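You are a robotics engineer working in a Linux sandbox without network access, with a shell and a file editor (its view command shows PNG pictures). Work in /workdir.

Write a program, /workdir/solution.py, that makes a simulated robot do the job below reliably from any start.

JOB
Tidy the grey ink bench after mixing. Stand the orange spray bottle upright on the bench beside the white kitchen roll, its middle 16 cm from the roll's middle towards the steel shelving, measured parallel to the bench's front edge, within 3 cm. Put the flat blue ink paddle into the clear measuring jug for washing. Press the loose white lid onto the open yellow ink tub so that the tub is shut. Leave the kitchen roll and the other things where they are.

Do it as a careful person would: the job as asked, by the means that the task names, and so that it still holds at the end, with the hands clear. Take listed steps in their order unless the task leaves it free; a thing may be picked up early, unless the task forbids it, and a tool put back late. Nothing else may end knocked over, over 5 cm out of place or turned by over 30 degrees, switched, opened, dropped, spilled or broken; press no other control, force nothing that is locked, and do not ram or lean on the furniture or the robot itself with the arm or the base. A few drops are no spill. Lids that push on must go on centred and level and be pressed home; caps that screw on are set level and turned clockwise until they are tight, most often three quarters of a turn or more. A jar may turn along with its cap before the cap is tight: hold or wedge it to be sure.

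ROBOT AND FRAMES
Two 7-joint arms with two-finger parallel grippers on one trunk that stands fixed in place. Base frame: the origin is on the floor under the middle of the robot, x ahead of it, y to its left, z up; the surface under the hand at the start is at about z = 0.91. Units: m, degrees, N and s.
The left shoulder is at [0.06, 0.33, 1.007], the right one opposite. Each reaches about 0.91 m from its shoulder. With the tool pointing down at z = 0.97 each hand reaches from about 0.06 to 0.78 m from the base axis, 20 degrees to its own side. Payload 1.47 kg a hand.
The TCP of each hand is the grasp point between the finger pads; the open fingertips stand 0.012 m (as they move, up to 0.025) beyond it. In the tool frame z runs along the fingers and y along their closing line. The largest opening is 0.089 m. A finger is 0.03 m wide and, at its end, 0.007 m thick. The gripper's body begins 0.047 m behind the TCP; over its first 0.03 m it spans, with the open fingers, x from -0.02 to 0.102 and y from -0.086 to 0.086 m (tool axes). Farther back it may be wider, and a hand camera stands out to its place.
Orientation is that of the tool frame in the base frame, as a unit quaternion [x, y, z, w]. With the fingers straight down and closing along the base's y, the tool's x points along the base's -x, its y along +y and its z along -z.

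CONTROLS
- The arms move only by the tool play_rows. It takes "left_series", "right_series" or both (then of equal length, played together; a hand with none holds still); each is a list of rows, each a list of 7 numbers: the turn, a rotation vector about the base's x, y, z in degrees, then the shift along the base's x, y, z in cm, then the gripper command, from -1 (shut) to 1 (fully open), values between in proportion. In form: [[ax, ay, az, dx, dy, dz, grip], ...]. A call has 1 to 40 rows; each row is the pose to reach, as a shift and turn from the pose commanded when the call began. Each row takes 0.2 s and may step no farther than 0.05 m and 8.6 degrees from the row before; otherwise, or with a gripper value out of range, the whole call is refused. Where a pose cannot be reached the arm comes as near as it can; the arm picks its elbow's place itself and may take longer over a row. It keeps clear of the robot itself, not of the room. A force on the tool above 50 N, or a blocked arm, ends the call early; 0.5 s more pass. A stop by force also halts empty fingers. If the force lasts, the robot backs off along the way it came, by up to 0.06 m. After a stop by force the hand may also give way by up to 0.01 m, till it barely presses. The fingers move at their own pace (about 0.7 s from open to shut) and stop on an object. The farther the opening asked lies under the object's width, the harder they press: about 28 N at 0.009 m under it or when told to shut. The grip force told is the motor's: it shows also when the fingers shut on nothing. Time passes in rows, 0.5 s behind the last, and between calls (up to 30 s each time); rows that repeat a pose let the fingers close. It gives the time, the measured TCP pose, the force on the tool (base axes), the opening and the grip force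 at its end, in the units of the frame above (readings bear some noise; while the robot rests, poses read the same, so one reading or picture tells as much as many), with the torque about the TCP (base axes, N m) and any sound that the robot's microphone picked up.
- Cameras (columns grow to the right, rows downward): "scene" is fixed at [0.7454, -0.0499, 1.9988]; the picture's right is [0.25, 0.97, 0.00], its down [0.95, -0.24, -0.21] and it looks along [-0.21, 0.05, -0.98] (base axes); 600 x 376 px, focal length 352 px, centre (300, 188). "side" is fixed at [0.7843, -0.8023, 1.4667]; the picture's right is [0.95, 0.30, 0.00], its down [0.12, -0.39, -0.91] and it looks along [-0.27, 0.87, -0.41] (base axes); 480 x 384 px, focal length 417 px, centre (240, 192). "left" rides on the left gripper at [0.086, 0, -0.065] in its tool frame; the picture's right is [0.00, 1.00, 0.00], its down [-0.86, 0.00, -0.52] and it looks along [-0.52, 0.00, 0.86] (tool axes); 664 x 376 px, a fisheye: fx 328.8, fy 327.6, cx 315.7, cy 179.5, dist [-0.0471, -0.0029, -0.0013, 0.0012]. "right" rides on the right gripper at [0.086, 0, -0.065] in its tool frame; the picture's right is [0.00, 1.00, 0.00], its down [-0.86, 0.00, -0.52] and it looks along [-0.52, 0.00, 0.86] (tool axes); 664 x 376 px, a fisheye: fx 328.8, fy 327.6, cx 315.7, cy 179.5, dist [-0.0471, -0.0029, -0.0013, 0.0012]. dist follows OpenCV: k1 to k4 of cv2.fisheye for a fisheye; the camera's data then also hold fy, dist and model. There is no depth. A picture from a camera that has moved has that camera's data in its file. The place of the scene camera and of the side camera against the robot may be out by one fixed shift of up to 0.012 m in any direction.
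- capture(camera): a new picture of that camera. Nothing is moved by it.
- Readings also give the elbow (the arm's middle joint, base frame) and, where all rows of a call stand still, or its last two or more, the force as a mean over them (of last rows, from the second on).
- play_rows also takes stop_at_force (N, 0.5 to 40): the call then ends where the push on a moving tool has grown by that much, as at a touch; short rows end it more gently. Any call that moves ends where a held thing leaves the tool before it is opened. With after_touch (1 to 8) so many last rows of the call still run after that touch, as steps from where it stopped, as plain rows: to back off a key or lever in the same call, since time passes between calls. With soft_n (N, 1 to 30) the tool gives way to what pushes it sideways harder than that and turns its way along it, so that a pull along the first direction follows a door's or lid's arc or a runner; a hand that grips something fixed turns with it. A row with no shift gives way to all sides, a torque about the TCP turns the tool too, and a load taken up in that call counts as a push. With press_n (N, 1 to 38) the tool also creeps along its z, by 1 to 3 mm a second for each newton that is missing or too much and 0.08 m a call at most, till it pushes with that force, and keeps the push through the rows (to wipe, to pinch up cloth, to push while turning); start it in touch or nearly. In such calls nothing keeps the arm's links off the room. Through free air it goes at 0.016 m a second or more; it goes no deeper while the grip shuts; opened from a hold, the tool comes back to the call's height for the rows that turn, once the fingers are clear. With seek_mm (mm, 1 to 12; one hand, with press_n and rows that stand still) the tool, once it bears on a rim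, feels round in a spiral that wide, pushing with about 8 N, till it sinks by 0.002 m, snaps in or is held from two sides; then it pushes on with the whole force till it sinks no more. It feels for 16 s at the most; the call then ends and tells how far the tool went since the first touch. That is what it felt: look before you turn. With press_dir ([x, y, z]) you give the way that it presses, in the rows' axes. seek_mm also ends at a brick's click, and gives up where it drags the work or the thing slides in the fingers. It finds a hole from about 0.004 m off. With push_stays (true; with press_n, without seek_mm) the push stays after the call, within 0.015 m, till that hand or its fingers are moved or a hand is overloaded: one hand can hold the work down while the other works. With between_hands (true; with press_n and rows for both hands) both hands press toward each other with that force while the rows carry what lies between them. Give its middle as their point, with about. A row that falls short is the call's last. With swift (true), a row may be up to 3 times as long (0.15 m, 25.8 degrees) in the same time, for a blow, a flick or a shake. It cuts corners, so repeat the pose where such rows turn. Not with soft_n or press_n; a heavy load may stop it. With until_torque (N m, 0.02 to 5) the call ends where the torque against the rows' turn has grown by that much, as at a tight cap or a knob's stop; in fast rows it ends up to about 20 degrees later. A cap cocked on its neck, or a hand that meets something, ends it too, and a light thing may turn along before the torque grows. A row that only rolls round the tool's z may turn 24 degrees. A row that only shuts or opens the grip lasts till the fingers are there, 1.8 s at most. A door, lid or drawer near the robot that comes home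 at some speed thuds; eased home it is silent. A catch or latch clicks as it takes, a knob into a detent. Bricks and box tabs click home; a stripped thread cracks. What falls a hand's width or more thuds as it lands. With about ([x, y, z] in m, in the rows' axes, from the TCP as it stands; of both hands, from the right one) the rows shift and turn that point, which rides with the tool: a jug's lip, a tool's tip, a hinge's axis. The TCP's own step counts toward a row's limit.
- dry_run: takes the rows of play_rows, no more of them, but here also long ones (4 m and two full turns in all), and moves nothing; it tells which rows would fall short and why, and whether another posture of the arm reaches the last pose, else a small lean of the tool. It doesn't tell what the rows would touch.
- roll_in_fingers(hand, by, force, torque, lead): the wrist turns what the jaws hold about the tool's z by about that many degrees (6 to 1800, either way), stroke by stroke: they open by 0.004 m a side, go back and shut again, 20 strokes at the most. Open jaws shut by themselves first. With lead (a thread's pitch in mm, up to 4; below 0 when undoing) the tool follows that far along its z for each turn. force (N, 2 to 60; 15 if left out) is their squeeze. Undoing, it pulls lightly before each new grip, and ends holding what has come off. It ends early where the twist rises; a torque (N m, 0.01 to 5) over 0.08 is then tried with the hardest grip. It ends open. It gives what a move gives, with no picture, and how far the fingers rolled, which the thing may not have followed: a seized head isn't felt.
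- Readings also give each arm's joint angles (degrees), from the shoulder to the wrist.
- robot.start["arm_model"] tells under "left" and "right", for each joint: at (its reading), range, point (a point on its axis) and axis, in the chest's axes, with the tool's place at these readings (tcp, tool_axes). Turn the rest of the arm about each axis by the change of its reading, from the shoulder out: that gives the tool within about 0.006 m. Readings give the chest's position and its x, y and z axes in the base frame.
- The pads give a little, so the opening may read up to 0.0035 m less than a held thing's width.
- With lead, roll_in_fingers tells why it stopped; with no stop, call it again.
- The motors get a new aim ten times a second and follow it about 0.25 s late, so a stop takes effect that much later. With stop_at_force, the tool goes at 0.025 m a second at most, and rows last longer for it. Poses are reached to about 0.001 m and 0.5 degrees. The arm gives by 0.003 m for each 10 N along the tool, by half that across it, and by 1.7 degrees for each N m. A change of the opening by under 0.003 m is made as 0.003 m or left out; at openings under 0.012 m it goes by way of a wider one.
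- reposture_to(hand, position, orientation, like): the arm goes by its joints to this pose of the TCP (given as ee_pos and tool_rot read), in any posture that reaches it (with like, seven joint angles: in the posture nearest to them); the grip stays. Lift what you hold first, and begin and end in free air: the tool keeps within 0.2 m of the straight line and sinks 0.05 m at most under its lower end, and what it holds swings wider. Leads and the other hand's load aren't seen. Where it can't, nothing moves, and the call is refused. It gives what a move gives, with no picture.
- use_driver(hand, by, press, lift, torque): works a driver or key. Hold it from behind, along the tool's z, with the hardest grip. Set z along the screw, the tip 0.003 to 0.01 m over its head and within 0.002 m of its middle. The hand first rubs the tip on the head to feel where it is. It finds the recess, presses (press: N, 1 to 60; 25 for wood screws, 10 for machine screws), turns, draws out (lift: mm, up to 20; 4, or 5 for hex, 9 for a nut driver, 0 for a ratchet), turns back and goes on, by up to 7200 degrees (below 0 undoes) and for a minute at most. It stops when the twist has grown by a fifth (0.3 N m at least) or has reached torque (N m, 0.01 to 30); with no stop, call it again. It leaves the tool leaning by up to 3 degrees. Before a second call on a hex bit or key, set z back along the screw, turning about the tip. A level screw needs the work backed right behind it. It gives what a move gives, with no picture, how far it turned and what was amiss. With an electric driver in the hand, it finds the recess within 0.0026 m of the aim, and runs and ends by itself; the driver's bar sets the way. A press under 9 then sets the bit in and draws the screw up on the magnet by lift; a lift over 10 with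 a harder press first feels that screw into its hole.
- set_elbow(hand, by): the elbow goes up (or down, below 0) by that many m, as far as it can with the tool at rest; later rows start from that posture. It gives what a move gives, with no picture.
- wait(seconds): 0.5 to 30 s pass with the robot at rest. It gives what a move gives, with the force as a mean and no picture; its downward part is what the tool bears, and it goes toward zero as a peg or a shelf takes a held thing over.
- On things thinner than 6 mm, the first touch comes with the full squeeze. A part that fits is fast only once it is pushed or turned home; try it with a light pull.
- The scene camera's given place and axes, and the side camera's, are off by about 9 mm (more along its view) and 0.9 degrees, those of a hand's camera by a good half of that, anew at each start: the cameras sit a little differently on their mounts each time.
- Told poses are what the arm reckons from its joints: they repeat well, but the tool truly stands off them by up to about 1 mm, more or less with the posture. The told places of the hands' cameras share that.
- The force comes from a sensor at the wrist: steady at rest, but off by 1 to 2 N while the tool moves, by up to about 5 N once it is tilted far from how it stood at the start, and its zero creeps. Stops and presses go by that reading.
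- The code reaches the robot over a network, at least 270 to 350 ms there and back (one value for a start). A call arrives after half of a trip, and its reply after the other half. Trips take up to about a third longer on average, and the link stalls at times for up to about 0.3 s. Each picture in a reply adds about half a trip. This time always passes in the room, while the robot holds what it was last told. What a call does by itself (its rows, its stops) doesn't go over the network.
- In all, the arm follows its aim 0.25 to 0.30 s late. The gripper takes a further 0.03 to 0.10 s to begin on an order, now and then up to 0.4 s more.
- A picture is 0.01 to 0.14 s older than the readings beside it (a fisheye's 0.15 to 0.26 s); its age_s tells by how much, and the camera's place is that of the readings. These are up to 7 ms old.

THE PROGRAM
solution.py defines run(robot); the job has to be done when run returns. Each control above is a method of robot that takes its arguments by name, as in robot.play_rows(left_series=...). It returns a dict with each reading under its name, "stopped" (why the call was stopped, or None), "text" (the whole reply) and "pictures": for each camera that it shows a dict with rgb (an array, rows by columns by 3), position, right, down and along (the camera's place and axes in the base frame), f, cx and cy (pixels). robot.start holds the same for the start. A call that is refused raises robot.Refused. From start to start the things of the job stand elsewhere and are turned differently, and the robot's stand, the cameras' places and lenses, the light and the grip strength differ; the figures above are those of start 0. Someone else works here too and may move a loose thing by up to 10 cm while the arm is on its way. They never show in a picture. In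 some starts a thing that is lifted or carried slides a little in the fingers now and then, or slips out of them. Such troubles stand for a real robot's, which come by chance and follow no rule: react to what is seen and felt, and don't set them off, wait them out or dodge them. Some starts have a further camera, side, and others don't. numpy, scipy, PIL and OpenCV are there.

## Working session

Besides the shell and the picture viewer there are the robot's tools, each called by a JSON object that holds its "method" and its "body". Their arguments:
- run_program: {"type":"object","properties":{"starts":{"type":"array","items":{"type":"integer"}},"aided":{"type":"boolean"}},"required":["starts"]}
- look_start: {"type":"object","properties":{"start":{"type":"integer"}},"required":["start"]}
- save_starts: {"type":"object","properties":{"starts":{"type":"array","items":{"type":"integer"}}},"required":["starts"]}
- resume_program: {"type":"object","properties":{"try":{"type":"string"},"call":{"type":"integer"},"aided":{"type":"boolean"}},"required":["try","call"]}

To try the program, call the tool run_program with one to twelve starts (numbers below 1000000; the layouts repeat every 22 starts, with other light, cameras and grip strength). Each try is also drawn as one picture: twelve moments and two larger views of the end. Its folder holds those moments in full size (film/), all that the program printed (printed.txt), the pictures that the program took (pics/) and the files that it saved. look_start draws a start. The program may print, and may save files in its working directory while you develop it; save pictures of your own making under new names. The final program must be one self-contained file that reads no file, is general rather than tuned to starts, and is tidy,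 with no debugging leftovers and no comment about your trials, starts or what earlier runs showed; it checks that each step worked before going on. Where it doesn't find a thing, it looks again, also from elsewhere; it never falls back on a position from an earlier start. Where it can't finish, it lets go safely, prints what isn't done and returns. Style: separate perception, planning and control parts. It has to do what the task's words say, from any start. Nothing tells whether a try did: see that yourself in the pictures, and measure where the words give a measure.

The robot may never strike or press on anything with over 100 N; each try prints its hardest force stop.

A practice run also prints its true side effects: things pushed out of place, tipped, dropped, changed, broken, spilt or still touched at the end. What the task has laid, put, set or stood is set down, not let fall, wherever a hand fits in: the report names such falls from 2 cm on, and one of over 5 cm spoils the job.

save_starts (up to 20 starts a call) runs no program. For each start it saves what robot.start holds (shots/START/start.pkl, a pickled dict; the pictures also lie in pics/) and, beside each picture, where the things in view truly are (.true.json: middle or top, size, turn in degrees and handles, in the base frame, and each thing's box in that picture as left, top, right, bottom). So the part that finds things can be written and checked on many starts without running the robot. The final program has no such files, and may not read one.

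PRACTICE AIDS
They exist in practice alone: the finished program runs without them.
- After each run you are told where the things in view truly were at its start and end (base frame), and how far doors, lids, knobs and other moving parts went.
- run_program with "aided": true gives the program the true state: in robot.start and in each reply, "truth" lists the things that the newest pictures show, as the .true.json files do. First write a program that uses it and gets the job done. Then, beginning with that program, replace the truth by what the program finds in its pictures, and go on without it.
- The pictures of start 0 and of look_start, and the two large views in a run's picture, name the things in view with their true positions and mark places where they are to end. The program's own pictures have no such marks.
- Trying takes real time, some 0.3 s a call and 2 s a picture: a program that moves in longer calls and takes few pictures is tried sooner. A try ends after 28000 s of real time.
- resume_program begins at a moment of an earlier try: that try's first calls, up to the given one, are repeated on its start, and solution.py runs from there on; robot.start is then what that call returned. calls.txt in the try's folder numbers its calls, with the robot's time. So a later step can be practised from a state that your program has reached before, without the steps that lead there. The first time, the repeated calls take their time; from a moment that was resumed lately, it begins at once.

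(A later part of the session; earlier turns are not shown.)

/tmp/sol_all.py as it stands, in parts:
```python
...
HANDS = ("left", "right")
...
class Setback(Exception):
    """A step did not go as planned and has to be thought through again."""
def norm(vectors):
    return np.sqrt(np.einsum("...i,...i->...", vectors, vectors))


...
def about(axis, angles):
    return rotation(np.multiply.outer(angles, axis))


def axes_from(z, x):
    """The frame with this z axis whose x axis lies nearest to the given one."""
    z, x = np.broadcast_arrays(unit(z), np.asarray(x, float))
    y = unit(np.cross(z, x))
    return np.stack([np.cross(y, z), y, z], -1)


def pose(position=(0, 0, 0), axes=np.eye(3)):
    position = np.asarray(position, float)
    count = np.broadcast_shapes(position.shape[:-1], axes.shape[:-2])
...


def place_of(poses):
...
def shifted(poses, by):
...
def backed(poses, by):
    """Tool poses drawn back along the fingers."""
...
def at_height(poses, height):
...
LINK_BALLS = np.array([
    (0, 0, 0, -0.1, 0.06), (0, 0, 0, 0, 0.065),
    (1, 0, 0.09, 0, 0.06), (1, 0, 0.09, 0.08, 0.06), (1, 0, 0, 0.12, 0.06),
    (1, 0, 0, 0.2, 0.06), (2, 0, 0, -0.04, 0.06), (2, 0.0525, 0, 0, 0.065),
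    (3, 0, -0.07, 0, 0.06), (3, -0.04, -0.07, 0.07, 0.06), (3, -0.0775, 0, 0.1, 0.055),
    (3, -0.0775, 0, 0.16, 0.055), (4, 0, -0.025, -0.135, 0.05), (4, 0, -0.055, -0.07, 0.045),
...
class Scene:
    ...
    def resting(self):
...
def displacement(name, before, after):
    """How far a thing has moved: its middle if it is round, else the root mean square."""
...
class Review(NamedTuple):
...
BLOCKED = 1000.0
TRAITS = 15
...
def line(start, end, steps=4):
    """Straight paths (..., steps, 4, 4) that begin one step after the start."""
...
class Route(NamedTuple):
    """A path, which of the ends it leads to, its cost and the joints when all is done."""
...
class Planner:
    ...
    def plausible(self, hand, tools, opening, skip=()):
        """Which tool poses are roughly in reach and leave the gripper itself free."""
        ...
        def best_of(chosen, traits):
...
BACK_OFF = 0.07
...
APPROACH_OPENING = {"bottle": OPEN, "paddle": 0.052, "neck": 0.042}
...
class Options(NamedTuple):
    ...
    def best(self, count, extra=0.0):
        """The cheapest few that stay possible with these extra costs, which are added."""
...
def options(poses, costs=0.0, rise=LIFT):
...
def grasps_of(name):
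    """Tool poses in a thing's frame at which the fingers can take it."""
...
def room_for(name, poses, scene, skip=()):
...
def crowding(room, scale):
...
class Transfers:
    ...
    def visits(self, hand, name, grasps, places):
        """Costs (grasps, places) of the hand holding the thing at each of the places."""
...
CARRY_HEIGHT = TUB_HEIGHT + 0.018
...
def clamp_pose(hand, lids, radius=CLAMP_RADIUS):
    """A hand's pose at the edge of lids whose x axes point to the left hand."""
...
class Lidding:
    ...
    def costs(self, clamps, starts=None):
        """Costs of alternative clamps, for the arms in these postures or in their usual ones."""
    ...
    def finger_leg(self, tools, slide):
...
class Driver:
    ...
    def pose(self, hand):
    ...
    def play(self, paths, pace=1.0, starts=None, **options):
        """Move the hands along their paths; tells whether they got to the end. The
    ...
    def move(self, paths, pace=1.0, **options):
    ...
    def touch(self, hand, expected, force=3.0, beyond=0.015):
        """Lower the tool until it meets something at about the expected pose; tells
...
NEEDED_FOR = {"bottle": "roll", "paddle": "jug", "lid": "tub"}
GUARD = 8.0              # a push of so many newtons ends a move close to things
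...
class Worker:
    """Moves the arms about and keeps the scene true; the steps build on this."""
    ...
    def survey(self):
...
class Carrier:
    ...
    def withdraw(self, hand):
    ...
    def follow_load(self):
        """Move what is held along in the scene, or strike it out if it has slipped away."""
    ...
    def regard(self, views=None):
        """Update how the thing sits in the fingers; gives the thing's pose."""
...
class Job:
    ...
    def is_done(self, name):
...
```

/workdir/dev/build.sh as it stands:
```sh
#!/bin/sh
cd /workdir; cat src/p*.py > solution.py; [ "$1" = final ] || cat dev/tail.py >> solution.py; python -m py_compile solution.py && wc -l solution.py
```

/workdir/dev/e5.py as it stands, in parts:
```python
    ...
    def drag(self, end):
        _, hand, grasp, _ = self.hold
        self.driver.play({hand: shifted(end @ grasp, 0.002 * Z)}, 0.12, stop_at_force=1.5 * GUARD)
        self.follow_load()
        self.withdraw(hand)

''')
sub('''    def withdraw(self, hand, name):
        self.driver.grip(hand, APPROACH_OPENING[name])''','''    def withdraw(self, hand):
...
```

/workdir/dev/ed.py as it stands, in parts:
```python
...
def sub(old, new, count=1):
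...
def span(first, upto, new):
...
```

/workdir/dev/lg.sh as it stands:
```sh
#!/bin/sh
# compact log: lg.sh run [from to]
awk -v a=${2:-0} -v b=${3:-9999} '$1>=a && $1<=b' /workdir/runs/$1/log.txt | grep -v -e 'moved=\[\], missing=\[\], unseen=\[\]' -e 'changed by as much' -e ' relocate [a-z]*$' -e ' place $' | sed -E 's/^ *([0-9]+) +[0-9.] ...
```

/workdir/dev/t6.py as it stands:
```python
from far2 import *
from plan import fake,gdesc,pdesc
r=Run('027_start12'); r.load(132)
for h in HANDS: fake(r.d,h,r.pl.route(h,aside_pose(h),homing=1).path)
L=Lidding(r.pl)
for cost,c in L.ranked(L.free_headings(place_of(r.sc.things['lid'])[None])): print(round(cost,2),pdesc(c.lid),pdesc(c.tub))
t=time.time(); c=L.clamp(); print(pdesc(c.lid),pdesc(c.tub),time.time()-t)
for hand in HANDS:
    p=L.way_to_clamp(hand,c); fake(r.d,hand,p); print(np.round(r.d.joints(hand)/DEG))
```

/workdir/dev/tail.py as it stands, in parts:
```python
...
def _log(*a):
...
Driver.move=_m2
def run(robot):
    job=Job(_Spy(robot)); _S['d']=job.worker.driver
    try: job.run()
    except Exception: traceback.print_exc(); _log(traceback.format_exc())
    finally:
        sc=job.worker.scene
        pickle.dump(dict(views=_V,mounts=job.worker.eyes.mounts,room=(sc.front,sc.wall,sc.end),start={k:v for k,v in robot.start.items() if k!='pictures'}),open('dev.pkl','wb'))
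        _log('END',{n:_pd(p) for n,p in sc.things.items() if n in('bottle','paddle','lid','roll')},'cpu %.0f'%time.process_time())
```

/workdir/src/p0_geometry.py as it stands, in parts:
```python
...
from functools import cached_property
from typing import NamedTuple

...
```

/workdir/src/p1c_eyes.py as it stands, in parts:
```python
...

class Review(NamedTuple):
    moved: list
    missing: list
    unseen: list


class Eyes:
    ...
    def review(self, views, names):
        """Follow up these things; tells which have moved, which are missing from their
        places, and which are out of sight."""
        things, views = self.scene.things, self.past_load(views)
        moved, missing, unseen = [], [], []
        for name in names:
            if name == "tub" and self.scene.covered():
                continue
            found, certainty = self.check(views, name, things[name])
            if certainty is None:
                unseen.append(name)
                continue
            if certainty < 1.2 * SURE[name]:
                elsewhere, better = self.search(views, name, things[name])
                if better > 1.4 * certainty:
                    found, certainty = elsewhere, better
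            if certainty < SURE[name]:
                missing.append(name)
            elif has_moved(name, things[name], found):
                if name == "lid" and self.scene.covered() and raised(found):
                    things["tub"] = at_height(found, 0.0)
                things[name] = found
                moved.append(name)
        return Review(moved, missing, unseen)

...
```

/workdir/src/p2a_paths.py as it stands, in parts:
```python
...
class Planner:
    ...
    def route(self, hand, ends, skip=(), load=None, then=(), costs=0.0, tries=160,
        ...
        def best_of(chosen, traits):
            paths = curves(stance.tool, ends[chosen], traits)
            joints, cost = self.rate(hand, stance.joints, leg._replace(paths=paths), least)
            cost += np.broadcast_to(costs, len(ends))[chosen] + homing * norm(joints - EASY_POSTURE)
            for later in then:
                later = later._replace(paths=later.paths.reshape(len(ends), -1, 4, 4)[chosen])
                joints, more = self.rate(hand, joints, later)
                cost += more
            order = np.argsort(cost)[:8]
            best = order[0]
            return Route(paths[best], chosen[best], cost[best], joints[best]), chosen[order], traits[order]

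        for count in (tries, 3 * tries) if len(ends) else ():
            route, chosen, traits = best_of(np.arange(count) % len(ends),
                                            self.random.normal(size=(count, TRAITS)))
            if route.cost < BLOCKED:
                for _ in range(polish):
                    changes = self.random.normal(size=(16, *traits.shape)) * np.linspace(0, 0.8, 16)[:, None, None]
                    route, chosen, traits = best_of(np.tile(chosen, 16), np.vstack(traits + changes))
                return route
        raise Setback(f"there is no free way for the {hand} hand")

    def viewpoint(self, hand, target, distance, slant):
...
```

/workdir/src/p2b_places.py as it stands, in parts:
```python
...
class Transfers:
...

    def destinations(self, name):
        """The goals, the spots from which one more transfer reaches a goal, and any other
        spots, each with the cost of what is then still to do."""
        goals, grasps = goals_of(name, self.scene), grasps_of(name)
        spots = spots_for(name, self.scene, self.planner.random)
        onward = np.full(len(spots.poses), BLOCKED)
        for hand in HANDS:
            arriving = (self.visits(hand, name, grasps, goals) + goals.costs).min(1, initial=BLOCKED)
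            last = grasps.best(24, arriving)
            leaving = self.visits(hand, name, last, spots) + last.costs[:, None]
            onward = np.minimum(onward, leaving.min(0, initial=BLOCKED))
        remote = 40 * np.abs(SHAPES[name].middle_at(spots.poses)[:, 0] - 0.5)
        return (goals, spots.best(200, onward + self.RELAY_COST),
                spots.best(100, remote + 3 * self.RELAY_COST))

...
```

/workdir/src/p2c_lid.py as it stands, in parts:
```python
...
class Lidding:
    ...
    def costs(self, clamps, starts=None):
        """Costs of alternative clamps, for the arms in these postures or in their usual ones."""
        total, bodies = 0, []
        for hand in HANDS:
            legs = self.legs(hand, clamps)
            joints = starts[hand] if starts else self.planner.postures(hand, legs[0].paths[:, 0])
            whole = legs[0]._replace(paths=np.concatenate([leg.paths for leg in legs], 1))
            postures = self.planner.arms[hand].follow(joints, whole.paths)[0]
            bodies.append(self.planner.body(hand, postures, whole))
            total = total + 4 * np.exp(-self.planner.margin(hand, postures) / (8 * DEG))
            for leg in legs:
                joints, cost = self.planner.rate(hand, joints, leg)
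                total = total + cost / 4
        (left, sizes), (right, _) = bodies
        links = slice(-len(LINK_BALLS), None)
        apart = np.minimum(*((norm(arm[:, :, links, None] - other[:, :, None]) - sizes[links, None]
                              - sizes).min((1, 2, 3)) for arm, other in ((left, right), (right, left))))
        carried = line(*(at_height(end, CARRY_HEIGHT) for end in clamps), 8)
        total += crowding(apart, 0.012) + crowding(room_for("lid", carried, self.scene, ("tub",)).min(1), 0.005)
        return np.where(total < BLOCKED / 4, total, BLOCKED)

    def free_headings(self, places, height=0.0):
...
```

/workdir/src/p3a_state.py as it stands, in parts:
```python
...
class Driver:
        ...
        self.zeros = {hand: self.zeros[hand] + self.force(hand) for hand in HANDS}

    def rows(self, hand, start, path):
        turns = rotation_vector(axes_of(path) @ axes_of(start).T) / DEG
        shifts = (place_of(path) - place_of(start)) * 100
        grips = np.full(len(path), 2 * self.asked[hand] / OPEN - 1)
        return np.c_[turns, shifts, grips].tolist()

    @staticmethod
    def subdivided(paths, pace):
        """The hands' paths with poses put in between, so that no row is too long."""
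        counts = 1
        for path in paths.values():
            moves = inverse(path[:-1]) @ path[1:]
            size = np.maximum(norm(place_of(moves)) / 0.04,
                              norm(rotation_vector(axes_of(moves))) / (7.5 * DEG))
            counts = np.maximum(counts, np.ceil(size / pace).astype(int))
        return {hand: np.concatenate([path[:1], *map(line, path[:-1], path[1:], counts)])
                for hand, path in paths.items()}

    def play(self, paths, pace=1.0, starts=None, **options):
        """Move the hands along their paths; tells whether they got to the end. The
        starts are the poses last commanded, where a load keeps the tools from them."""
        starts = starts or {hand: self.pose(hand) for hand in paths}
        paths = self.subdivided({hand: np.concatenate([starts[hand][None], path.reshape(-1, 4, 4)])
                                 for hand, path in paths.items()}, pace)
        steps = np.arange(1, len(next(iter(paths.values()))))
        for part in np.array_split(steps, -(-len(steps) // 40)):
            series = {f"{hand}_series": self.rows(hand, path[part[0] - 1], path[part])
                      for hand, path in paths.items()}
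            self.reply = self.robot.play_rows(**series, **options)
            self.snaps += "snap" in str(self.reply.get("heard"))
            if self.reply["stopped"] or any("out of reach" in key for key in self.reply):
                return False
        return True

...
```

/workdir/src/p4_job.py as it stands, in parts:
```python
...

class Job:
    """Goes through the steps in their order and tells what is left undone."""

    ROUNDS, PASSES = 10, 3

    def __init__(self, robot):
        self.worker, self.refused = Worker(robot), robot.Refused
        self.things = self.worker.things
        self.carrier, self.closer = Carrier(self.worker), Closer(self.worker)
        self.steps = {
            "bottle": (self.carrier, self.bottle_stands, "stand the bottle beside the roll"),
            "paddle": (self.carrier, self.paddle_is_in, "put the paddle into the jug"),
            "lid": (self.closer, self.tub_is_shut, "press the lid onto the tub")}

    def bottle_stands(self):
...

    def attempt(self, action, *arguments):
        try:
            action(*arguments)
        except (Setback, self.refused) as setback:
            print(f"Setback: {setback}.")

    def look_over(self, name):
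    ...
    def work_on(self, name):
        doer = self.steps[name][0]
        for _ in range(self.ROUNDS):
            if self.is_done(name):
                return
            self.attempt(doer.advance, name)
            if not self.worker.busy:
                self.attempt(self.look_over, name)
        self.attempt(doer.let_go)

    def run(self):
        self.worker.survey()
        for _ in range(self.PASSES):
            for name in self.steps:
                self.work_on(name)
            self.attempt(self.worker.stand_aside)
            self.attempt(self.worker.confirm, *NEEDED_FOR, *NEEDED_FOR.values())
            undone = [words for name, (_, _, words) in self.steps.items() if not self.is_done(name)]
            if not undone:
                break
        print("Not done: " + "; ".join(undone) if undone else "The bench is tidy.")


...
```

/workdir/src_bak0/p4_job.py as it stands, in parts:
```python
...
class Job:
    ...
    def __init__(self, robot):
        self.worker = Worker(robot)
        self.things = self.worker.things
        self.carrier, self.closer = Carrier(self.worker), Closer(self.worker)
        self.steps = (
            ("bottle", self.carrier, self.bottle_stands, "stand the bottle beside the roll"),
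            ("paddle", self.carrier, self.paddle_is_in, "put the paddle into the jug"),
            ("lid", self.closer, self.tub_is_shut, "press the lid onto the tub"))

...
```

```bash
cd /workdir; cp -r src src_bak3; awk 'length>100 {print FILENAME":"FNR": "length": "$0}' src/p*.py; cat > dev/unused.py <<'EOF'
import ast,re,collections
src=''.join(open(p).read() for p in sorted(__import__('glob').glob('/workdir/src/p*.py')))
t=ast.parse(src); words=collections.Counter(re.findall(r'[A-Za-z_]\w*',src))
names=set()
for n in ast.walk(t):
    if isinstance(n,(ast.FunctionDef,ast.ClassDef)): names.add(n.name)
    if isinstance(n,ast.Name) and isinstance(n.ctx,ast.Store): names.add(n.id)
    if isinstance(n,ast.alias): names.add(n.asname or n.name)
    if isinstance(n,ast.Attribute) and isinstance(n.ctx,ast.Store): names.add(n.attr)
print('once:',[n for n in names if words[n]==1])
for f in ast.walk(t):
    if isinstance(f,ast.FunctionDef):
        st={n.id for n in ast.walk(f) if isinstance(n,ast.Name) and isinstance(n.ctx,ast.Store)}|{a.arg for a in f.args.args}
        ld={n.id for n in ast.walk(f) if isinstance(n,ast.Name) and isinstance(n.ctx,ast.Load)}
        u=st-ld-{'_','self'}
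        if u: print(f.name,u)
import builtins
glob_={n for n in names}|set(dir(builtins))|{a.arg for f in ast.walk(t) if isinstance(f,ast.arguments) for a in f.args+f.kwonlyargs+([f.vararg] if f.vararg else [])+([f.kwarg] if f.kwarg else [])}|{h.name for h in ast.walk(t) if isinstance(h,ast.ExceptHandler)}
print('undefined:',{n.id for n in ast.walk(t) if isinstance(n,ast.Name) and n.id not in glob_})
EOF
python dev/unused.py
```

```text
src/p2a_paths.py:211: 107:             return Route(paths[best], chosen[best], cost[best], joints[best]), chosen[order], traits[order]
src/p2a_paths.py:218: 115:                     changes = self.random.normal(size=(16, *traits.shape)) * np.linspace(0, 0.8, 16)[:, None, None]
src/p2a_paths.py:219: 101:                     route, chosen, traits = best_of(np.tile(chosen, 16), np.vstack(traits + changes))
src/p2a_paths.py:229: 103:         cameras = pose(eyes, axes_from(target - eyes, about(Z, self.random.uniform(-4, 1, count)) @ X))
src/p2b_places.py:167: 101:         likely = np.flatnonzero(self.planner.plausible(hand, tools, APPROACH_OPENING[name], (name,)))
src/p2b_places.py:182: 101:             arriving = (self.visits(hand, name, grasps, goals) + goals.costs).min(1, initial=BLOCKED)
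src/p2b_places.py:205: 101:                 onward = (self.visits(hand, name, grasp, places) + places.costs).min(initial=BLOCKED)
src/p2b_places.py:237: 102:         costs = crowding(room[:, -1], 0.015) + 10 * norm(place_of(moves)) + BLOCKED * ~(free & inside)
src/p2b_places.py:239: 102:         taking = [self.visits(hand, "bottle", grasps, ends) + grasps.costs[:, None] for hand in HANDS]
src/p2c_lid.py:77: 104:                               - sizes).min((1, 2, 3)) for arm, other in ((left, right), (right, left))))
src/p2c_lid.py:79: 112:         total += crowding(apart, 0.012) + crowding(room_for("lid", carried, self.scene, ("tub",)).min(1), 0.005)
src/p2c_lid.py:167: 108:         return self.planner.route(hand, shifted(tools, 0.05 * Z), then=[self.finger_leg(tools, slide)]).path
src/p3a_state.py:130: 102:         arrived = self.play({hand: clamp_pose(hand, lids, self.span) for hand in HANDS}, pace, starts)
src/p4_job.py:194: 101:         self.driver.play({hand: backed(self.driver.pose(hand), BACK_OFF)}, 0.15, stop_at_force=GUARD)
src/p4_job.py:239: 101:             rests = self.driver.touch(hand, tool) and displacement(name, goal, self.regard()) < 0.012
src/p4_job.py:467: 101:         return {name, NEEDED_FOR[name]} <= set(self.worker.scene.resting()) and self.steps[name][1]()
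once: []
undefined: set()
```

```bash
cd /workdir/dev; cat > e2.py <<'EOF'
from ed import *
span('''            order = np.argsort(cost)[:8]
''','''        raise Setback(f"there is no free way''','''            order = np.argsort(cost)[:8]
            route = Route(*(part[order[0]] for part in (paths, chosen, cost, joints)))
            return route, chosen[order], traits[order]

        for count in (tries, 3 * tries) if len(ends) else ():
            route, chosen, traits = best_of(np.arange(count) % len(ends),
                                            self.random.normal(size=(count, TRAITS)))
            if route.cost < BLOCKED:
                for _ in range(polish):
                    sizes = np.linspace(0, 0.8, 16)[:, None, None]
                    traits = traits + sizes * self.random.normal(size=(16, *traits.shape))
                    route, chosen, traits = best_of(np.tile(chosen, 16), np.vstack(traits))
                return route
''')
sub('''        cameras = pose(eyes, axes_from(target - eyes, about(Z, self.random.uniform(-4, 1, count)) @ X))
''','''        rightward = about(Z, self.random.uniform(-4, 1, count)) @ X
        cameras = pose(eyes, axes_from(target - eyes, rightward))
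''')
sub('''        likely = np.flatnonzero(self.planner.plausible(hand, tools, APPROACH_OPENING[name], (name,)))
        if len(likely):
''','''        likely = self.planner.plausible(hand, tools, APPROACH_OPENING[name], (name,))
        if likely.any():
''')
sub('''    def destinations(self, name):
''','''    def cheapest_visits(self, hand, name, grasps, places):
        """For each grasp, the cost of the best of the places."""
        return (self.visits(hand, name, grasps, places) + places.costs).min(1, initial=BLOCKED)

    def destinations(self, name):
''')
sub('''            arriving = (self.visits(hand, name, grasps, goals) + goals.costs).min(1, initial=BLOCKED)
            last = grasps.best(24, arriving)
''','''            last = grasps.best(24, self.cheapest_visits(hand, name, grasps, goals))
''')
sub('''                onward = (self.visits(hand, name, grasp, places) + places.costs).min(initial=BLOCKED)
''','''                onward = self.cheapest_visits(hand, name, grasp, places)[0]
''')
sub('''        costs = crowding(room[:, -1], 0.015) + 10 * norm(place_of(moves)) + BLOCKED * ~(free & inside)
        ends, grasps = options(ends, costs).best(150), grasps_of("bottle")
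        taking = [self.visits(hand, "bottle", grasps, ends) + grasps.costs[:, None] for hand in HANDS]
        return ends.best(6, np.min(taking, (0, 1)))
''','''        ends = options(ends, crowding(room[:, -1], 0.015) + 10 * norm(place_of(moves)))
        ends, grasps = ends.best(150, BLOCKED * ~(free & inside)), grasps_of("bottle")
        taking = np.min([self.visits(hand, "bottle", grasps, ends) for hand in HANDS], 0)
        return ends.best(6, (taking + grasps.costs[:, None]).min(0))
''')
span('''        links = slice(-len(LINK_BALLS), None)
''','''        return np.where(total < BLOCKED / 4''','''        links = slice(-len(LINK_BALLS), None)
        apart = [norm(arm[:, :, links, None] - other[:, :, None]) - sizes[links, None] - sizes
                 for arm, other in ((left, right), (right, left))]
        carried = line(*(at_height(end, CARRY_HEIGHT) for end in clamps), 8)
        total += crowding(np.min(apart, (0, 2, 3, 4)), 0.012)
        total += crowding(room_for("lid", carried, self.scene, ("tub",)).min(1), 0.005)
''')
sub('''        return self.planner.route(hand, shifted(tools, 0.05 * Z), then=[self.finger_leg(tools, slide)]).path
''','''        leg = self.finger_leg(tools, slide)
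        return self.planner.route(hand, shifted(tools, 0.05 * Z), then=[leg]).path
''')
sub('''        arrived = self.play({hand: clamp_pose(hand, lids, self.span) for hand in HANDS}, pace, starts)
''','''        paths = {hand: clamp_pose(hand, lids, self.span) for hand in HANDS}
        arrived = self.play(paths, pace, starts)
''')
sub('''        self.driver.play({hand: backed(self.driver.pose(hand), BACK_OFF)}, 0.15, stop_at_force=GUARD)
''','''        clear = backed(self.driver.pose(hand), BACK_OFF)
        self.driver.play({hand: clear}, 0.15, stop_at_force=GUARD)
''')
sub('''            rests = self.driver.touch(hand, tool) and displacement(name, goal, self.regard()) < 0.012
''','''            touched = self.driver.touch(hand, tool)
            rests = touched and displacement(name, goal, self.regard()) < 0.012
''')
sub('''        return {name, NEEDED_FOR[name]} <= set(self.worker.scene.resting()) and self.steps[name][1]()
''','''        known = {name, NEEDED_FOR[name]} <= set(self.worker.scene.resting())
        return known and self.steps[name].is_done()
''')
sub('''            "bottle": (self.carrier, self.bottle_stands, "stand the bottle beside the roll"),
            "paddle": (self.carrier, self.paddle_is_in, "put the paddle into the jug"),
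            "lid": (self.closer, self.tub_is_shut, "press the lid onto the tub")}
''','''            "bottle": Step("stand the bottle beside the roll", self.carrier, self.bottle_stands),
            "paddle": Step("put the paddle into the jug", self.carrier, self.paddle_is_in),
            "lid": Step("press the lid onto the tub", self.closer, self.tub_is_shut)}
''')
sub('''class Job:
''','''class Step(NamedTuple):
    words: str
    doer: object
    is_done: Callable


class Job:
''')
sub('from typing import NamedTuple','from typing import Callable, NamedTuple')
sub('''        doer = self.steps[name][0]
''','''        doer = self.steps[name].doer
''')
sub('''            undone = [words for name, (_, _, words) in self.steps.items() if not self.is_done(name)]
''','''            undone = [step.words for name, step in self.steps.items() if not self.is_done(name)]
''')
sub('''        self.worker, self.refused = Worker(robot), robot.Refused
''','''        self.worker = Worker(robot)
''')
sub('''    def attempt(self, action, *arguments):
        try:
            action(*arguments)
        except (Setback, self.refused) as setback:
            print(f"Setback: {setback}.")
''','''    @staticmethod
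    def attempt(action, *arguments):
        """No failure ends the job: the robot has to get to letting go and telling."""
        try:
            action(*arguments)
        except Exception as error:
            print(f"{type(error).__name__}: {error}.")
''')
sub('''        self.worker.survey()
''','''        self.attempt(self.worker.survey)
''')
sub('''            self.reply = self.robot.play_rows(**series, **options)
''','''            try:
                self.reply = self.robot.play_rows(**series, **options)
            except self.robot.Refused as refusal:
                raise Setback(f"a move was refused: {refusal}") from refusal
''')
sub('''        _, hand, grasp, _ = self.hold
        self.driver.play({hand: shifted(end @ grasp, 0.002 * Z)}, 0.12, stop_at_force=1.5 * GUARD)
        self.follow_load()
        self.withdraw(hand)
''','''        _, hand, grasp, _ = self.hold
        with suppress(Setback):
            self.driver.move({hand: shifted(end @ grasp, 0.002 * Z)}, 0.12,
                             stop_at_force=1.5 * GUARD)
        self.follow_load()
        self.withdraw(hand)
''')
sub('''class Review(NamedTuple):
''','''class Review(NamedTuple):
    """The things that have moved, those missing from their places and those out of sight."""
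''')
sub('''        """Follow up these things; tells which have moved, which are missing from their
        places, and which are out of sight."""
''','''        """Follow up these things in the views, and tell what has become of them."""
''')
s=open('tail.py').read()
s=s.replace('def run(robot):','''def _att(action,*a):
    try: action(*a)
    except Setback as e: print('Setback: %s.'%e)
    except Exception: print('BUG',traceback.format_exc()); _log('BUG',traceback.format_exc())
Job.attempt=staticmethod(_att)
def run(robot):''')
open('tail.py','w').write(s)
EOF
python e2.py; ./build.sh; python unused.py; awk 'length>100' ../src/p*.py; python t6.py
```

```text
2441 solution.py
once: []
undefined: set()
5.17 (0.50 0.20 0.91) yaw90 el0 (0.37 -0.04 0.91) yaw135 el0
(0.50 0.17 0.91) yaw105 el0 (0.37 -0.04 0.91) yaw90 el0 3.7222847938537598
[ 22. -11. -11. 118.  -2.  72. 117.]
[ 41.  32.   1.  64.  -1.  84. 118.]
```

{"method": "run_program", "body": {"starts": [20,21,44,45,46,47,48,49], "aided": true}}

```text
start 20: the program ran to its end; ended at 478 s after 201 calls; force stops 0; side effects: none; picture: runs/029_start20/film.png
truly, at the start (base frame, m): small spray bottle middle [0.817, 0.106, 0.932], turned 91.0 degrees; ink bench worktop top [0.638, 0.05, 0.91], turned -90.0 degrees; blue ink paddle middle [0.385, 0.176, 0.916], turned 90.0 degrees; measuring jug middle [0.83, -0.087, 0.982], turned -151.0 degrees; yellow ink tub middle [0.499, -0.086, 0.964], turned 0.0 degrees; sponge middle [0.55, -0.37, 0.926]
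truly, at the end (base frame, m): small spray bottle middle [0.664, 0.364, 1.022], turned 151.0 degrees; ink bench worktop top [0.638, 0.05, 0.91], turned -90.0 degrees; blue ink paddle middle [0.819, -0.067, 1.02], turned -28.0 degrees; measuring jug middle [0.83, -0.087, 0.982], turned -151.0 degrees; yellow ink tub middle [0.498, -0.091, 0.964], turned 0.0 degrees; mixing cup middle [0.45, -0.5, 0.955], turned 90.0 degrees
truly, parts that move: kitchen scale tare button slides from 0 (shut) to 2 (open) mm: -0 at the start, -0 to -0 on the way, -0 at the end; small spray bottle trigger turns from 0 (shut) to 20 (open) degrees: -0 at the start, -0 to -0 on the way, -0 at the end; top ink bench drawer slides from 0 (shut) to 475 (open) mm: 0 at the start, 0 to 0 on the way, 0 at the end; second ink bench drawer slides from 0 (shut) to 475 (open) mm: 0 at the start, 0 to 0 on the way, 0 at the end; left ink bench cupboard door turns from 0 (shut) to 94 (open) degrees: 0 at the start, 0 to 0 on the way, 0 at the end
The bench is tidy.

start 21: the program ran to its end; ended at 1156 s after 411 calls; force stops 0; side effects: none; picture: runs/029_start21/film.png
truly, at the start (base frame, m): small spray bottle middle [0.767, 0.21, 0.932], turned 91.0 degrees; ink bench worktop top [0.588, 0.1, 0.91], turned -90.0 degrees; blue ink paddle middle [0.314, 0.295, 0.916], turned 89.0 degrees; measuring jug middle [0.46, -0.113, 0.982], turned -8.0 degrees; yellow ink tub middle [0.47, 0.115, 0.964], turned 102.0 degrees; yellow ink tub lid middle [0.45, 0.27, 0.915], turned 90.0 degrees; scrubbing brush middle [0.609, 0.186, 0.952], turned 89.0 degrees
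truly, at the end (base frame, m): small spray bottle middle [0.576, 0.397, 1.022], turned -150.0 degrees; ink bench worktop top [0.588, 0.1, 0.91], turned -90.0 degrees; blue ink paddle middle [0.465, -0.127, 1.021], turned 138.0 degrees; measuring jug middle [0.461, -0.113, 0.982], turned -8.0 degrees; yellow ink tub middle [0.47, 0.115, 0.964], turned 102.0 degrees; small spray bottle trigger middle [0.602, 0.412, 1.09], turned to -0.0 degrees (shut 0.0, open 20.0); mixing cup middle [0.4, -0.45, 0.955], turned 90.0 degrees; kitchen roll middle [0.57, 0.553, 1.025], turned 90.0 degrees
truly, parts that move: kitchen scale tare button slides from 0 (shut) to 2 (open) mm: -0 at the start, -0 to -0 on the way, -0 at the end; small spray bottle trigger turns from 0 (shut) to 20 (open) degrees: -0 at the start, -0 to -0 on the way, -0 at the end
Setback: the bottle has slipped out of the fingers.
Setback: the bottle has slipped out of the fingers.
Setback: the hands cannot get round the lid.
Setback: the hands cannot get round the lid.
Setback: the hands cannot get round the lid.
Setback: the hands cannot get round the lid.
Setback: the hands cannot get round the lid.
Setback: the hands cannot get round the lid.
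Setback: the hands cannot get round the lid.
Setback: the hands cannot get round the lid.
Setback: the hands cannot get round the lid.
Setback: the hands cannot get round the lid.
Setback: the hands cannot get round the lid.
Setback: the hands cannot get round the lid.
Setback: the hands cannot get round the lid.
Setback: the hands cannot get round the lid.
Setback: the hands cannot get round the lid.
Setback: the hands cannot get round the lid.
Setback: the hands cannot get round the lid.
Setback: the hands cannot get round the lid.
Setback: the hands cannot get round the lid.
Setback: the hands cannot get round the lid.
Setback: the hands cannot get round the lid.
Setback: the hands cannot get round the lid.
Setback: the hands cannot get round the lid.
Setback: the hands cannot get round the lid.
Setback: the hands cannot get round the lid.
Setback: the hands cannot get round the lid.
Setback: the hands cannot get round the lid.
Setback: the hands cannot get round the lid.
Setback: the hands cannot get round the lid.
Setback: the hands cannot get round the lid.
Not done: press the lid onto the tub

start 44: the program ran to its end; ended at 800 s after 336 calls; force stops 0; side effects: none; picture: runs/029_start44/film.png
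truly, at the start (base frame, m): small spray bottle middle [0.826, -0.002, 0.932], turned 105.0 degrees; ink bench worktop top [0.638, 0.05, 0.91], turned -90.0 degrees; blue ink paddle middle [0.363, 0.08, 0.916], turned 90.0 degrees; measuring jug middle [0.717, -0.242, 0.982], turned 179.0 degrees; yellow ink tub middle [0.391, -0.145, 0.964], turned -159.0 degrees; yellow ink tub lid middle [0.478, 0.07, 0.915], turned 90.0 degrees; kitchen roll middle [0.652, 0.391, 1.025], turned 90.0 degrees
truly, at the end (base frame, m): small spray bottle middle [0.66, 0.23, 1.022], turned 153.0 degrees; ink bench worktop top [0.638, 0.05, 0.91], turned -90.0 degrees; blue ink paddle middle [0.761, -0.243, 1.02], turned 167.0 degrees; measuring jug middle [0.717, -0.242, 0.982], turned 179.0 degrees; yellow ink tub middle [0.377, -0.167, 0.964], turned -156.0 degrees; mixing cup middle [0.45, -0.5, 0.955], turned 90.0 degrees
truly, parts that move: kitchen scale tare button slides from 0 (shut) to 2 (open) mm: -0 at the start, -0 to -0 on the way, -0 at the end; small spray bottle trigger turns from 0 (shut) to 20 (open) degrees: -0 at the start, -0 to -0 on the way, -0 at the end; top ink bench drawer slides from 0 (shut) to 475 (open) mm: 0 at the start, 0 to 0 on the way, 0 at the end; second ink bench drawer slides from 0 (shut) to 475 (open) mm: 0 at the start, 0 to 0 on the way, 0 at the end; left ink bench cupboard door turns from 0 (shut) to 94 (open) degrees: 0 at the start, 0 to 0 on the way, 0 at the end
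Setback: the paddle has slipped out of the fingers.
Setback: the paddle has slipped out of the fingers.
The bench is tidy.

start 45: the program ran to its end; ended at 522 s after 219 calls; force stops 0; side effects: none; picture: runs/029_start45/film.png
truly, at the start (base frame, m): small spray bottle middle [0.867, 0.133, 0.932], turned 91.0 degrees; ink bench worktop top [0.688, 0.05, 0.91], turned -90.0 degrees; blue ink paddle middle [0.435, 0.203, 0.916], turned 90.0 degrees; measuring jug middle [0.885, -0.122, 0.982], turned -101.0 degrees; yellow ink tub middle [0.5, -0.159, 0.964], turned -59.0 degrees
truly, at the end (base frame, m): small spray bottle middle [0.681, 0.284, 1.022], turned 150.0 degrees; ink bench worktop top [0.688, 0.05, 0.91], turned -90.0 degrees; blue ink paddle middle [0.865, -0.095, 1.02], turned -30.0 degrees; measuring jug middle [0.885, -0.122, 0.982], turned -101.0 degrees; yellow ink tub middle [0.501, -0.165, 0.964], turned -56.0 degrees
truly, parts that move: small spray bottle trigger turns from 0 (shut) to 20 (open) degrees: -0 at the start, -0 to -0 on the way, -0 at the end; top ink bench drawer slides from 0 (shut) to 475 (open) mm: 0 at the start, 0 to 0 on the way, 0 at the end; second ink bench drawer slides from 0 (shut) to 475 (open) mm: 0 at the start, 0 to 0 on the way, 0 at the end; left ink bench cupboard door turns from 0 (shut) to 94 (open) degrees: 0 at the start, 0 to 0 on the way, 0 at the end; kitchen scale tare button slides from 0 (shut) to 2 (open) mm: -0 at the start, -0 to -0 on the way, -0 at the end
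The bench is tidy.

start 46: the program ran to its end; ended at 550 s after 224 calls; force stops 0; side effects: none; picture: runs/029_start46/film.png
truly, at the start (base frame, m): small spray bottle middle [0.767, 0.215, 0.932], turned 91.0 degrees; ink bench worktop top [0.588, 0.1, 0.91], turned -90.0 degrees; blue ink paddle middle [0.335, 0.285, 0.916], turned 90.0 degrees; measuring jug middle [0.544, -0.081, 0.982], turned -50.0 degrees; yellow ink tub middle [0.365, -0.076, 0.964], turned 89.0 degrees; yellow ink tub lid middle [0.45, 0.275, 0.915], turned 90.0 degrees
truly, at the end (base frame, m): small spray bottle middle [0.598, 0.34, 1.022], turned 75.0 degrees; ink bench worktop top [0.588, 0.1, 0.91], turned -90.0 degrees; blue ink paddle middle [0.56, -0.07, 1.021], turned 179.0 degrees; measuring jug middle [0.544, -0.081, 0.982], turned -50.0 degrees; yellow ink tub middle [0.36, -0.082, 0.964], turned 89.0 degrees; small spray bottle trigger middle [0.59, 0.31, 1.09], turned to -0.0 degrees (shut 0.0, open 20.0); mixing cup middle [0.4, -0.45, 0.955], turned 90.0 degrees
truly, parts that move: kitchen scale tare button slides from 0 (shut) to 2 (open) mm: -0 at the start, -0 to -0 on the way, -0 at the end; small spray bottle trigger turns from 0 (shut) to 20 (open) degrees: -0 at the start, -0 to -0 on the way, -0 at the end
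The bench is tidy.

start 47: the program ran to its end; ended at 623 s after 248 calls; force stops 0; side effects: none; picture: runs/029_start47/film.png
truly, at the start (base frame, m): small spray bottle middle [0.817, 0.127, 0.932], turned 91.0 degrees; ink bench worktop top [0.638, 0.05, 0.91], turned -90.0 degrees; blue ink paddle middle [0.385, 0.197, 0.916], turned 90.0 degrees; measuring jug middle [0.622, -0.2, 0.982], turned 168.0 degrees; yellow ink tub middle [0.531, 0.041, 0.964], turned -92.0 degrees; yellow ink tub lid middle [0.5, 0.187, 0.915], turned 90.0 degrees
truly, at the end (base frame, m): small spray bottle middle [0.625, 0.359, 1.022], turned 105.0 degrees; ink bench worktop top [0.638, 0.05, 0.91], turned -90.0 degrees; blue ink paddle middle [0.665, -0.209, 1.02], turned 154.0 degrees; measuring jug middle [0.622, -0.2, 0.982], turned 168.0 degrees; yellow ink tub middle [0.529, 0.033, 0.964], turned -91.0 degrees; mixing cup middle [0.45, -0.5, 0.955], turned 90.0 degrees; small spray bottle trigger middle [0.634, 0.329, 1.09], turned to -0.0 degrees (shut 0.0, open 20.0)
truly, parts that move: kitchen scale tare button slides from 0 (shut) to 2 (open) mm: -0 at the start, -0 to -0 on the way, -0 at the end; small spray bottle trigger turns from 0 (shut) to 20 (open) degrees: -0 at the start, -0 to -0 on the way, -0 at the end; top ink bench drawer slides from 0 (shut) to 475 (open) mm: 0 at the start, 0 to 0 on the way, 0 at the end; second ink bench drawer slides from 0 (shut) to 475 (open) mm: 0 at the start, 0 to 0 on the way, 0 at the end; third ink bench drawer slides from 0 (shut) to 475 (open) mm: 0 at the start, 0 to 0 on the way, 0 at the end; left ink bench cupboard door turns from 0 (shut) to 94 (open) degrees: 0 at the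 start, 0 to 0 on the way, 0 at the end
Setback: the bottle has slipped out of the fingers.
The bench is tidy.

start 48: the program ran to its end; ended at 452 s after 175 calls; force stops 0; side effects: none; picture: runs/029_start48/film.png
truly, at the start (base frame, m): small spray bottle middle [0.726, 0.045, 1.003], turned 56.0 degrees; ink bench worktop top [0.538, 0.05, 0.91], turned -90.0 degrees; blue ink paddle middle [0.285, 0.131, 0.916], turned 90.0 degrees; measuring jug middle [0.73, -0.032, 0.982], turned -156.0 degrees; yellow ink tub middle [0.413, -0.124, 0.964], turned -25.0 degrees; yellow ink tub lid middle [0.4, 0.121, 0.915], turned 90.0 degrees; scrubbing brush middle [0.554, 0.038, 0.952], turned 92.0 degrees; kitchen roll middle [0.528, 0.404, 1.025], turned 90.0 degrees
truly, at the end (base frame, m): small spray bottle middle [0.518, 0.235, 1.022], turned -179.0 degrees; ink bench worktop top [0.538, 0.05, 0.91], turned -90.0 degrees; blue ink paddle middle [0.76, -0.044, 1.021], turned 135.0 degrees; measuring jug middle [0.73, -0.033, 0.982], turned -155.0 degrees; yellow ink tub middle [0.413, -0.129, 0.964], turned -24.0 degrees; kitchen roll middle [0.528, 0.404, 1.025], turned 90.0 degrees; mixing cup middle [0.35, -0.5, 0.955], turned 90.0 degrees; small spray bottle trigger middle [0.549, 0.235, 1.09], turned to -0.0 degrees (shut 0.0, open 20.0)
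truly, parts that move: small spray bottle trigger turns from 0 (shut) to 20 (open) degrees: -0 at the start, -0 to -0 on the way, -0 at the end; kitchen scale tare button slides from 0 (shut) to 2 (open) mm: -0 at the start, -0 to -0 on the way, -0 at the end
The bench is tidy.

start 49: the program ran to its end; ended at 541 s after 222 calls; force stops 0; side effects: none; picture: runs/029_start49/film.png
truly, at the start (base frame, m): small spray bottle middle [0.767, 0.163, 0.932], turned 91.0 degrees; ink bench worktop top [0.588, 0.1, 0.91], turned -90.0 degrees; blue ink paddle middle [0.34, 0.253, 0.916], turned 95.0 degrees; measuring jug middle [0.631, -0.103, 0.982], turned -70.0 degrees; yellow ink tub middle [0.389, -0.09, 0.964], turned -125.0 degrees; yellow ink tub lid middle [0.45, 0.223, 0.915], turned 90.0 degrees
truly, at the end (base frame, m): small spray bottle middle [0.583, 0.325, 1.022], turned 148.0 degrees; ink bench worktop top [0.588, 0.1, 0.91], turned -90.0 degrees; blue ink paddle middle [0.65, -0.09, 1.021], turned 177.0 degrees; measuring jug middle [0.631, -0.103, 0.982], turned -70.0 degrees; yellow ink tub middle [0.392, -0.095, 0.964], turned -127.0 degrees; mixing cup middle [0.4, -0.45, 0.955], turned 90.0 degrees; small spray bottle trigger middle [0.609, 0.309, 1.09], turned to -0.0 degrees (shut 0.0, open 20.0); kitchen roll middle [0.577, 0.488, 1.025], turned 90.0 degrees
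truly, parts that move: kitchen scale tare button slides from 0 (shut) to 2 (open) mm: -0 at the start, -0 to -0 on the way, -0 at the end; small spray bottle trigger turns from 0 (shut) to 20 (open) degrees: -0 at the start, -0 to -0 on the way, -0 at the end
The bench is tidy.
```

```bash
cd /workdir; for s in 21; do echo == $s; W=200 dev/lg.sh 029_start$s 0 200 | grep -v -e ' carry ' -e 'True' | tail -32; done; W=160 dev/lg.sh 029_start44 240 400 | grep -v -e 'True' | awk 'NR%1==0' | grep -v ' carry '
```

```text
== 21
65  grip left .0792 
66     ! play_rows {'stopped': 'stopped in row 6 (left hand): the held thing left the tool
67  place SETBACK the bottle has slipped out of the fingers
72 find bottle err[3.1,-0.1,0.2] 
79 pick bottle
79  plan left c7.1 (.085 .000 .003) tilt-35.0 cam-1 
90  grip left .0792 
94  seen bottle (.084 .002 .003) tilt-33.0 cam-1 was (.086 .000 .002) tilt-35.1 cam-1 cert 1.0 err[5.2,-0.9,-0.7] w.0792 tt 95 
95     ! play_rows {'stopped': 'stopped in row 9 (left hand): the held thing left the tool
95     joints off by 145 left [-25,-10,-12,119,-18,75,79] [12,3,2,115,-61,75,-66]
95  place SETBACK a move was cut short: stopped in row 9 (left hand): the held thing left the tool
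101 find bottle err[3.8,1.0,0.2] 
108 pick bottle
108  plan left c15.2 (.085 .000 .003) tilt-15.0 cam+1 
119  grip left .0792 
123  seen bottle (.084 -.001 .003) tilt-15.4 cam+1 was (.085 .000 .002) tilt-15.2 cam+1 cert 0.83 err[0.7,2.1,1.1] w.0792 tt 95 
129  review Review(moved=[],missing=[lid],unseen=[roll]) {pad: 0.96,bru: 0.91,tub: 0.82,rol: None,lid: 0.48,jug: 0.38} 
131   review Review(moved=[],missing=[],unseen=[roll]) {rol: None} 
131   review Review(moved=[],missing=[],unseen=[roll]) {rol: None} 
131   m roll None None (.571 .554 .910) yaw0 el0 err[1.0,1.0,0.0] 
131  seen bottle (.084 -.003 -.004) tilt-16.7 cam+1 was (.084 -.001 .003) tilt-15.4 cam+1 cert 0.77 err[-1.0,3.1,-0.1] w.0792 tt 2 
131  lower (.568 .403 .910) yaw-60 el90
137   seen bottle (.084 -.003 -.004) tilt-16.5 cam+1 was (.084 -.003 -.004) tilt-16.7 cam+1 cert 0.73 err[-1.2,3.2,-0.4] w.0792 tt 3 
151 pick paddle
151  plan right c5.3 (-.091 .000 .025) tilt20.0 cam+1 
162  grip right .0218 
166  seen paddle (-.090 .001 .025) tilt19.3 cam+1 was (-.090 -.000 .025) tilt20.1 cam+1 cert 0.96 err[1.1,0.4,1.5] w.0218 tt 0 
172  seen paddle (-.089 -.001 .023) tilt21.3 cam+1 was (-.090 .001 .025) tilt19.3 cam+1 cert 1.0 err[1.2,0.8,0.4] w.0218 tt 64 
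172  lower (.468 -.132 1.028) yaw135 el-63
180  review Review(moved=[paddle],missing=[],unseen=[]) {pad: 0.83} 
189 clamp SETBACK the hands cannot get round the lid
196 clamp SETBACK the hands cannot get round the lid
243  deliver 
254      ! play_rows {'stopped': 'stopped in row 3 (left hand): the held thing left the tool
271 clamp (.381 -.161 1.012) yaw60 el0 (.385 -.157 .910) yaw60 el0 
271 bring 
286  deliver 
310 press 
311  grip right .0000 
319     ! play_rows {'heard': 'snap'}
319  press None [ .3788 -.168   1.0445] F[-4.15 -2.53 18.14] 
336 END {'bottle': '(.653 .233 .910) yaw-119 el90','roll': '(.653 .390 .910) yaw0 el0','lid': '(.377 -.167 1.012) yaw60 el-0','paddle': '(.762 -.244 1.018) yaw1
```

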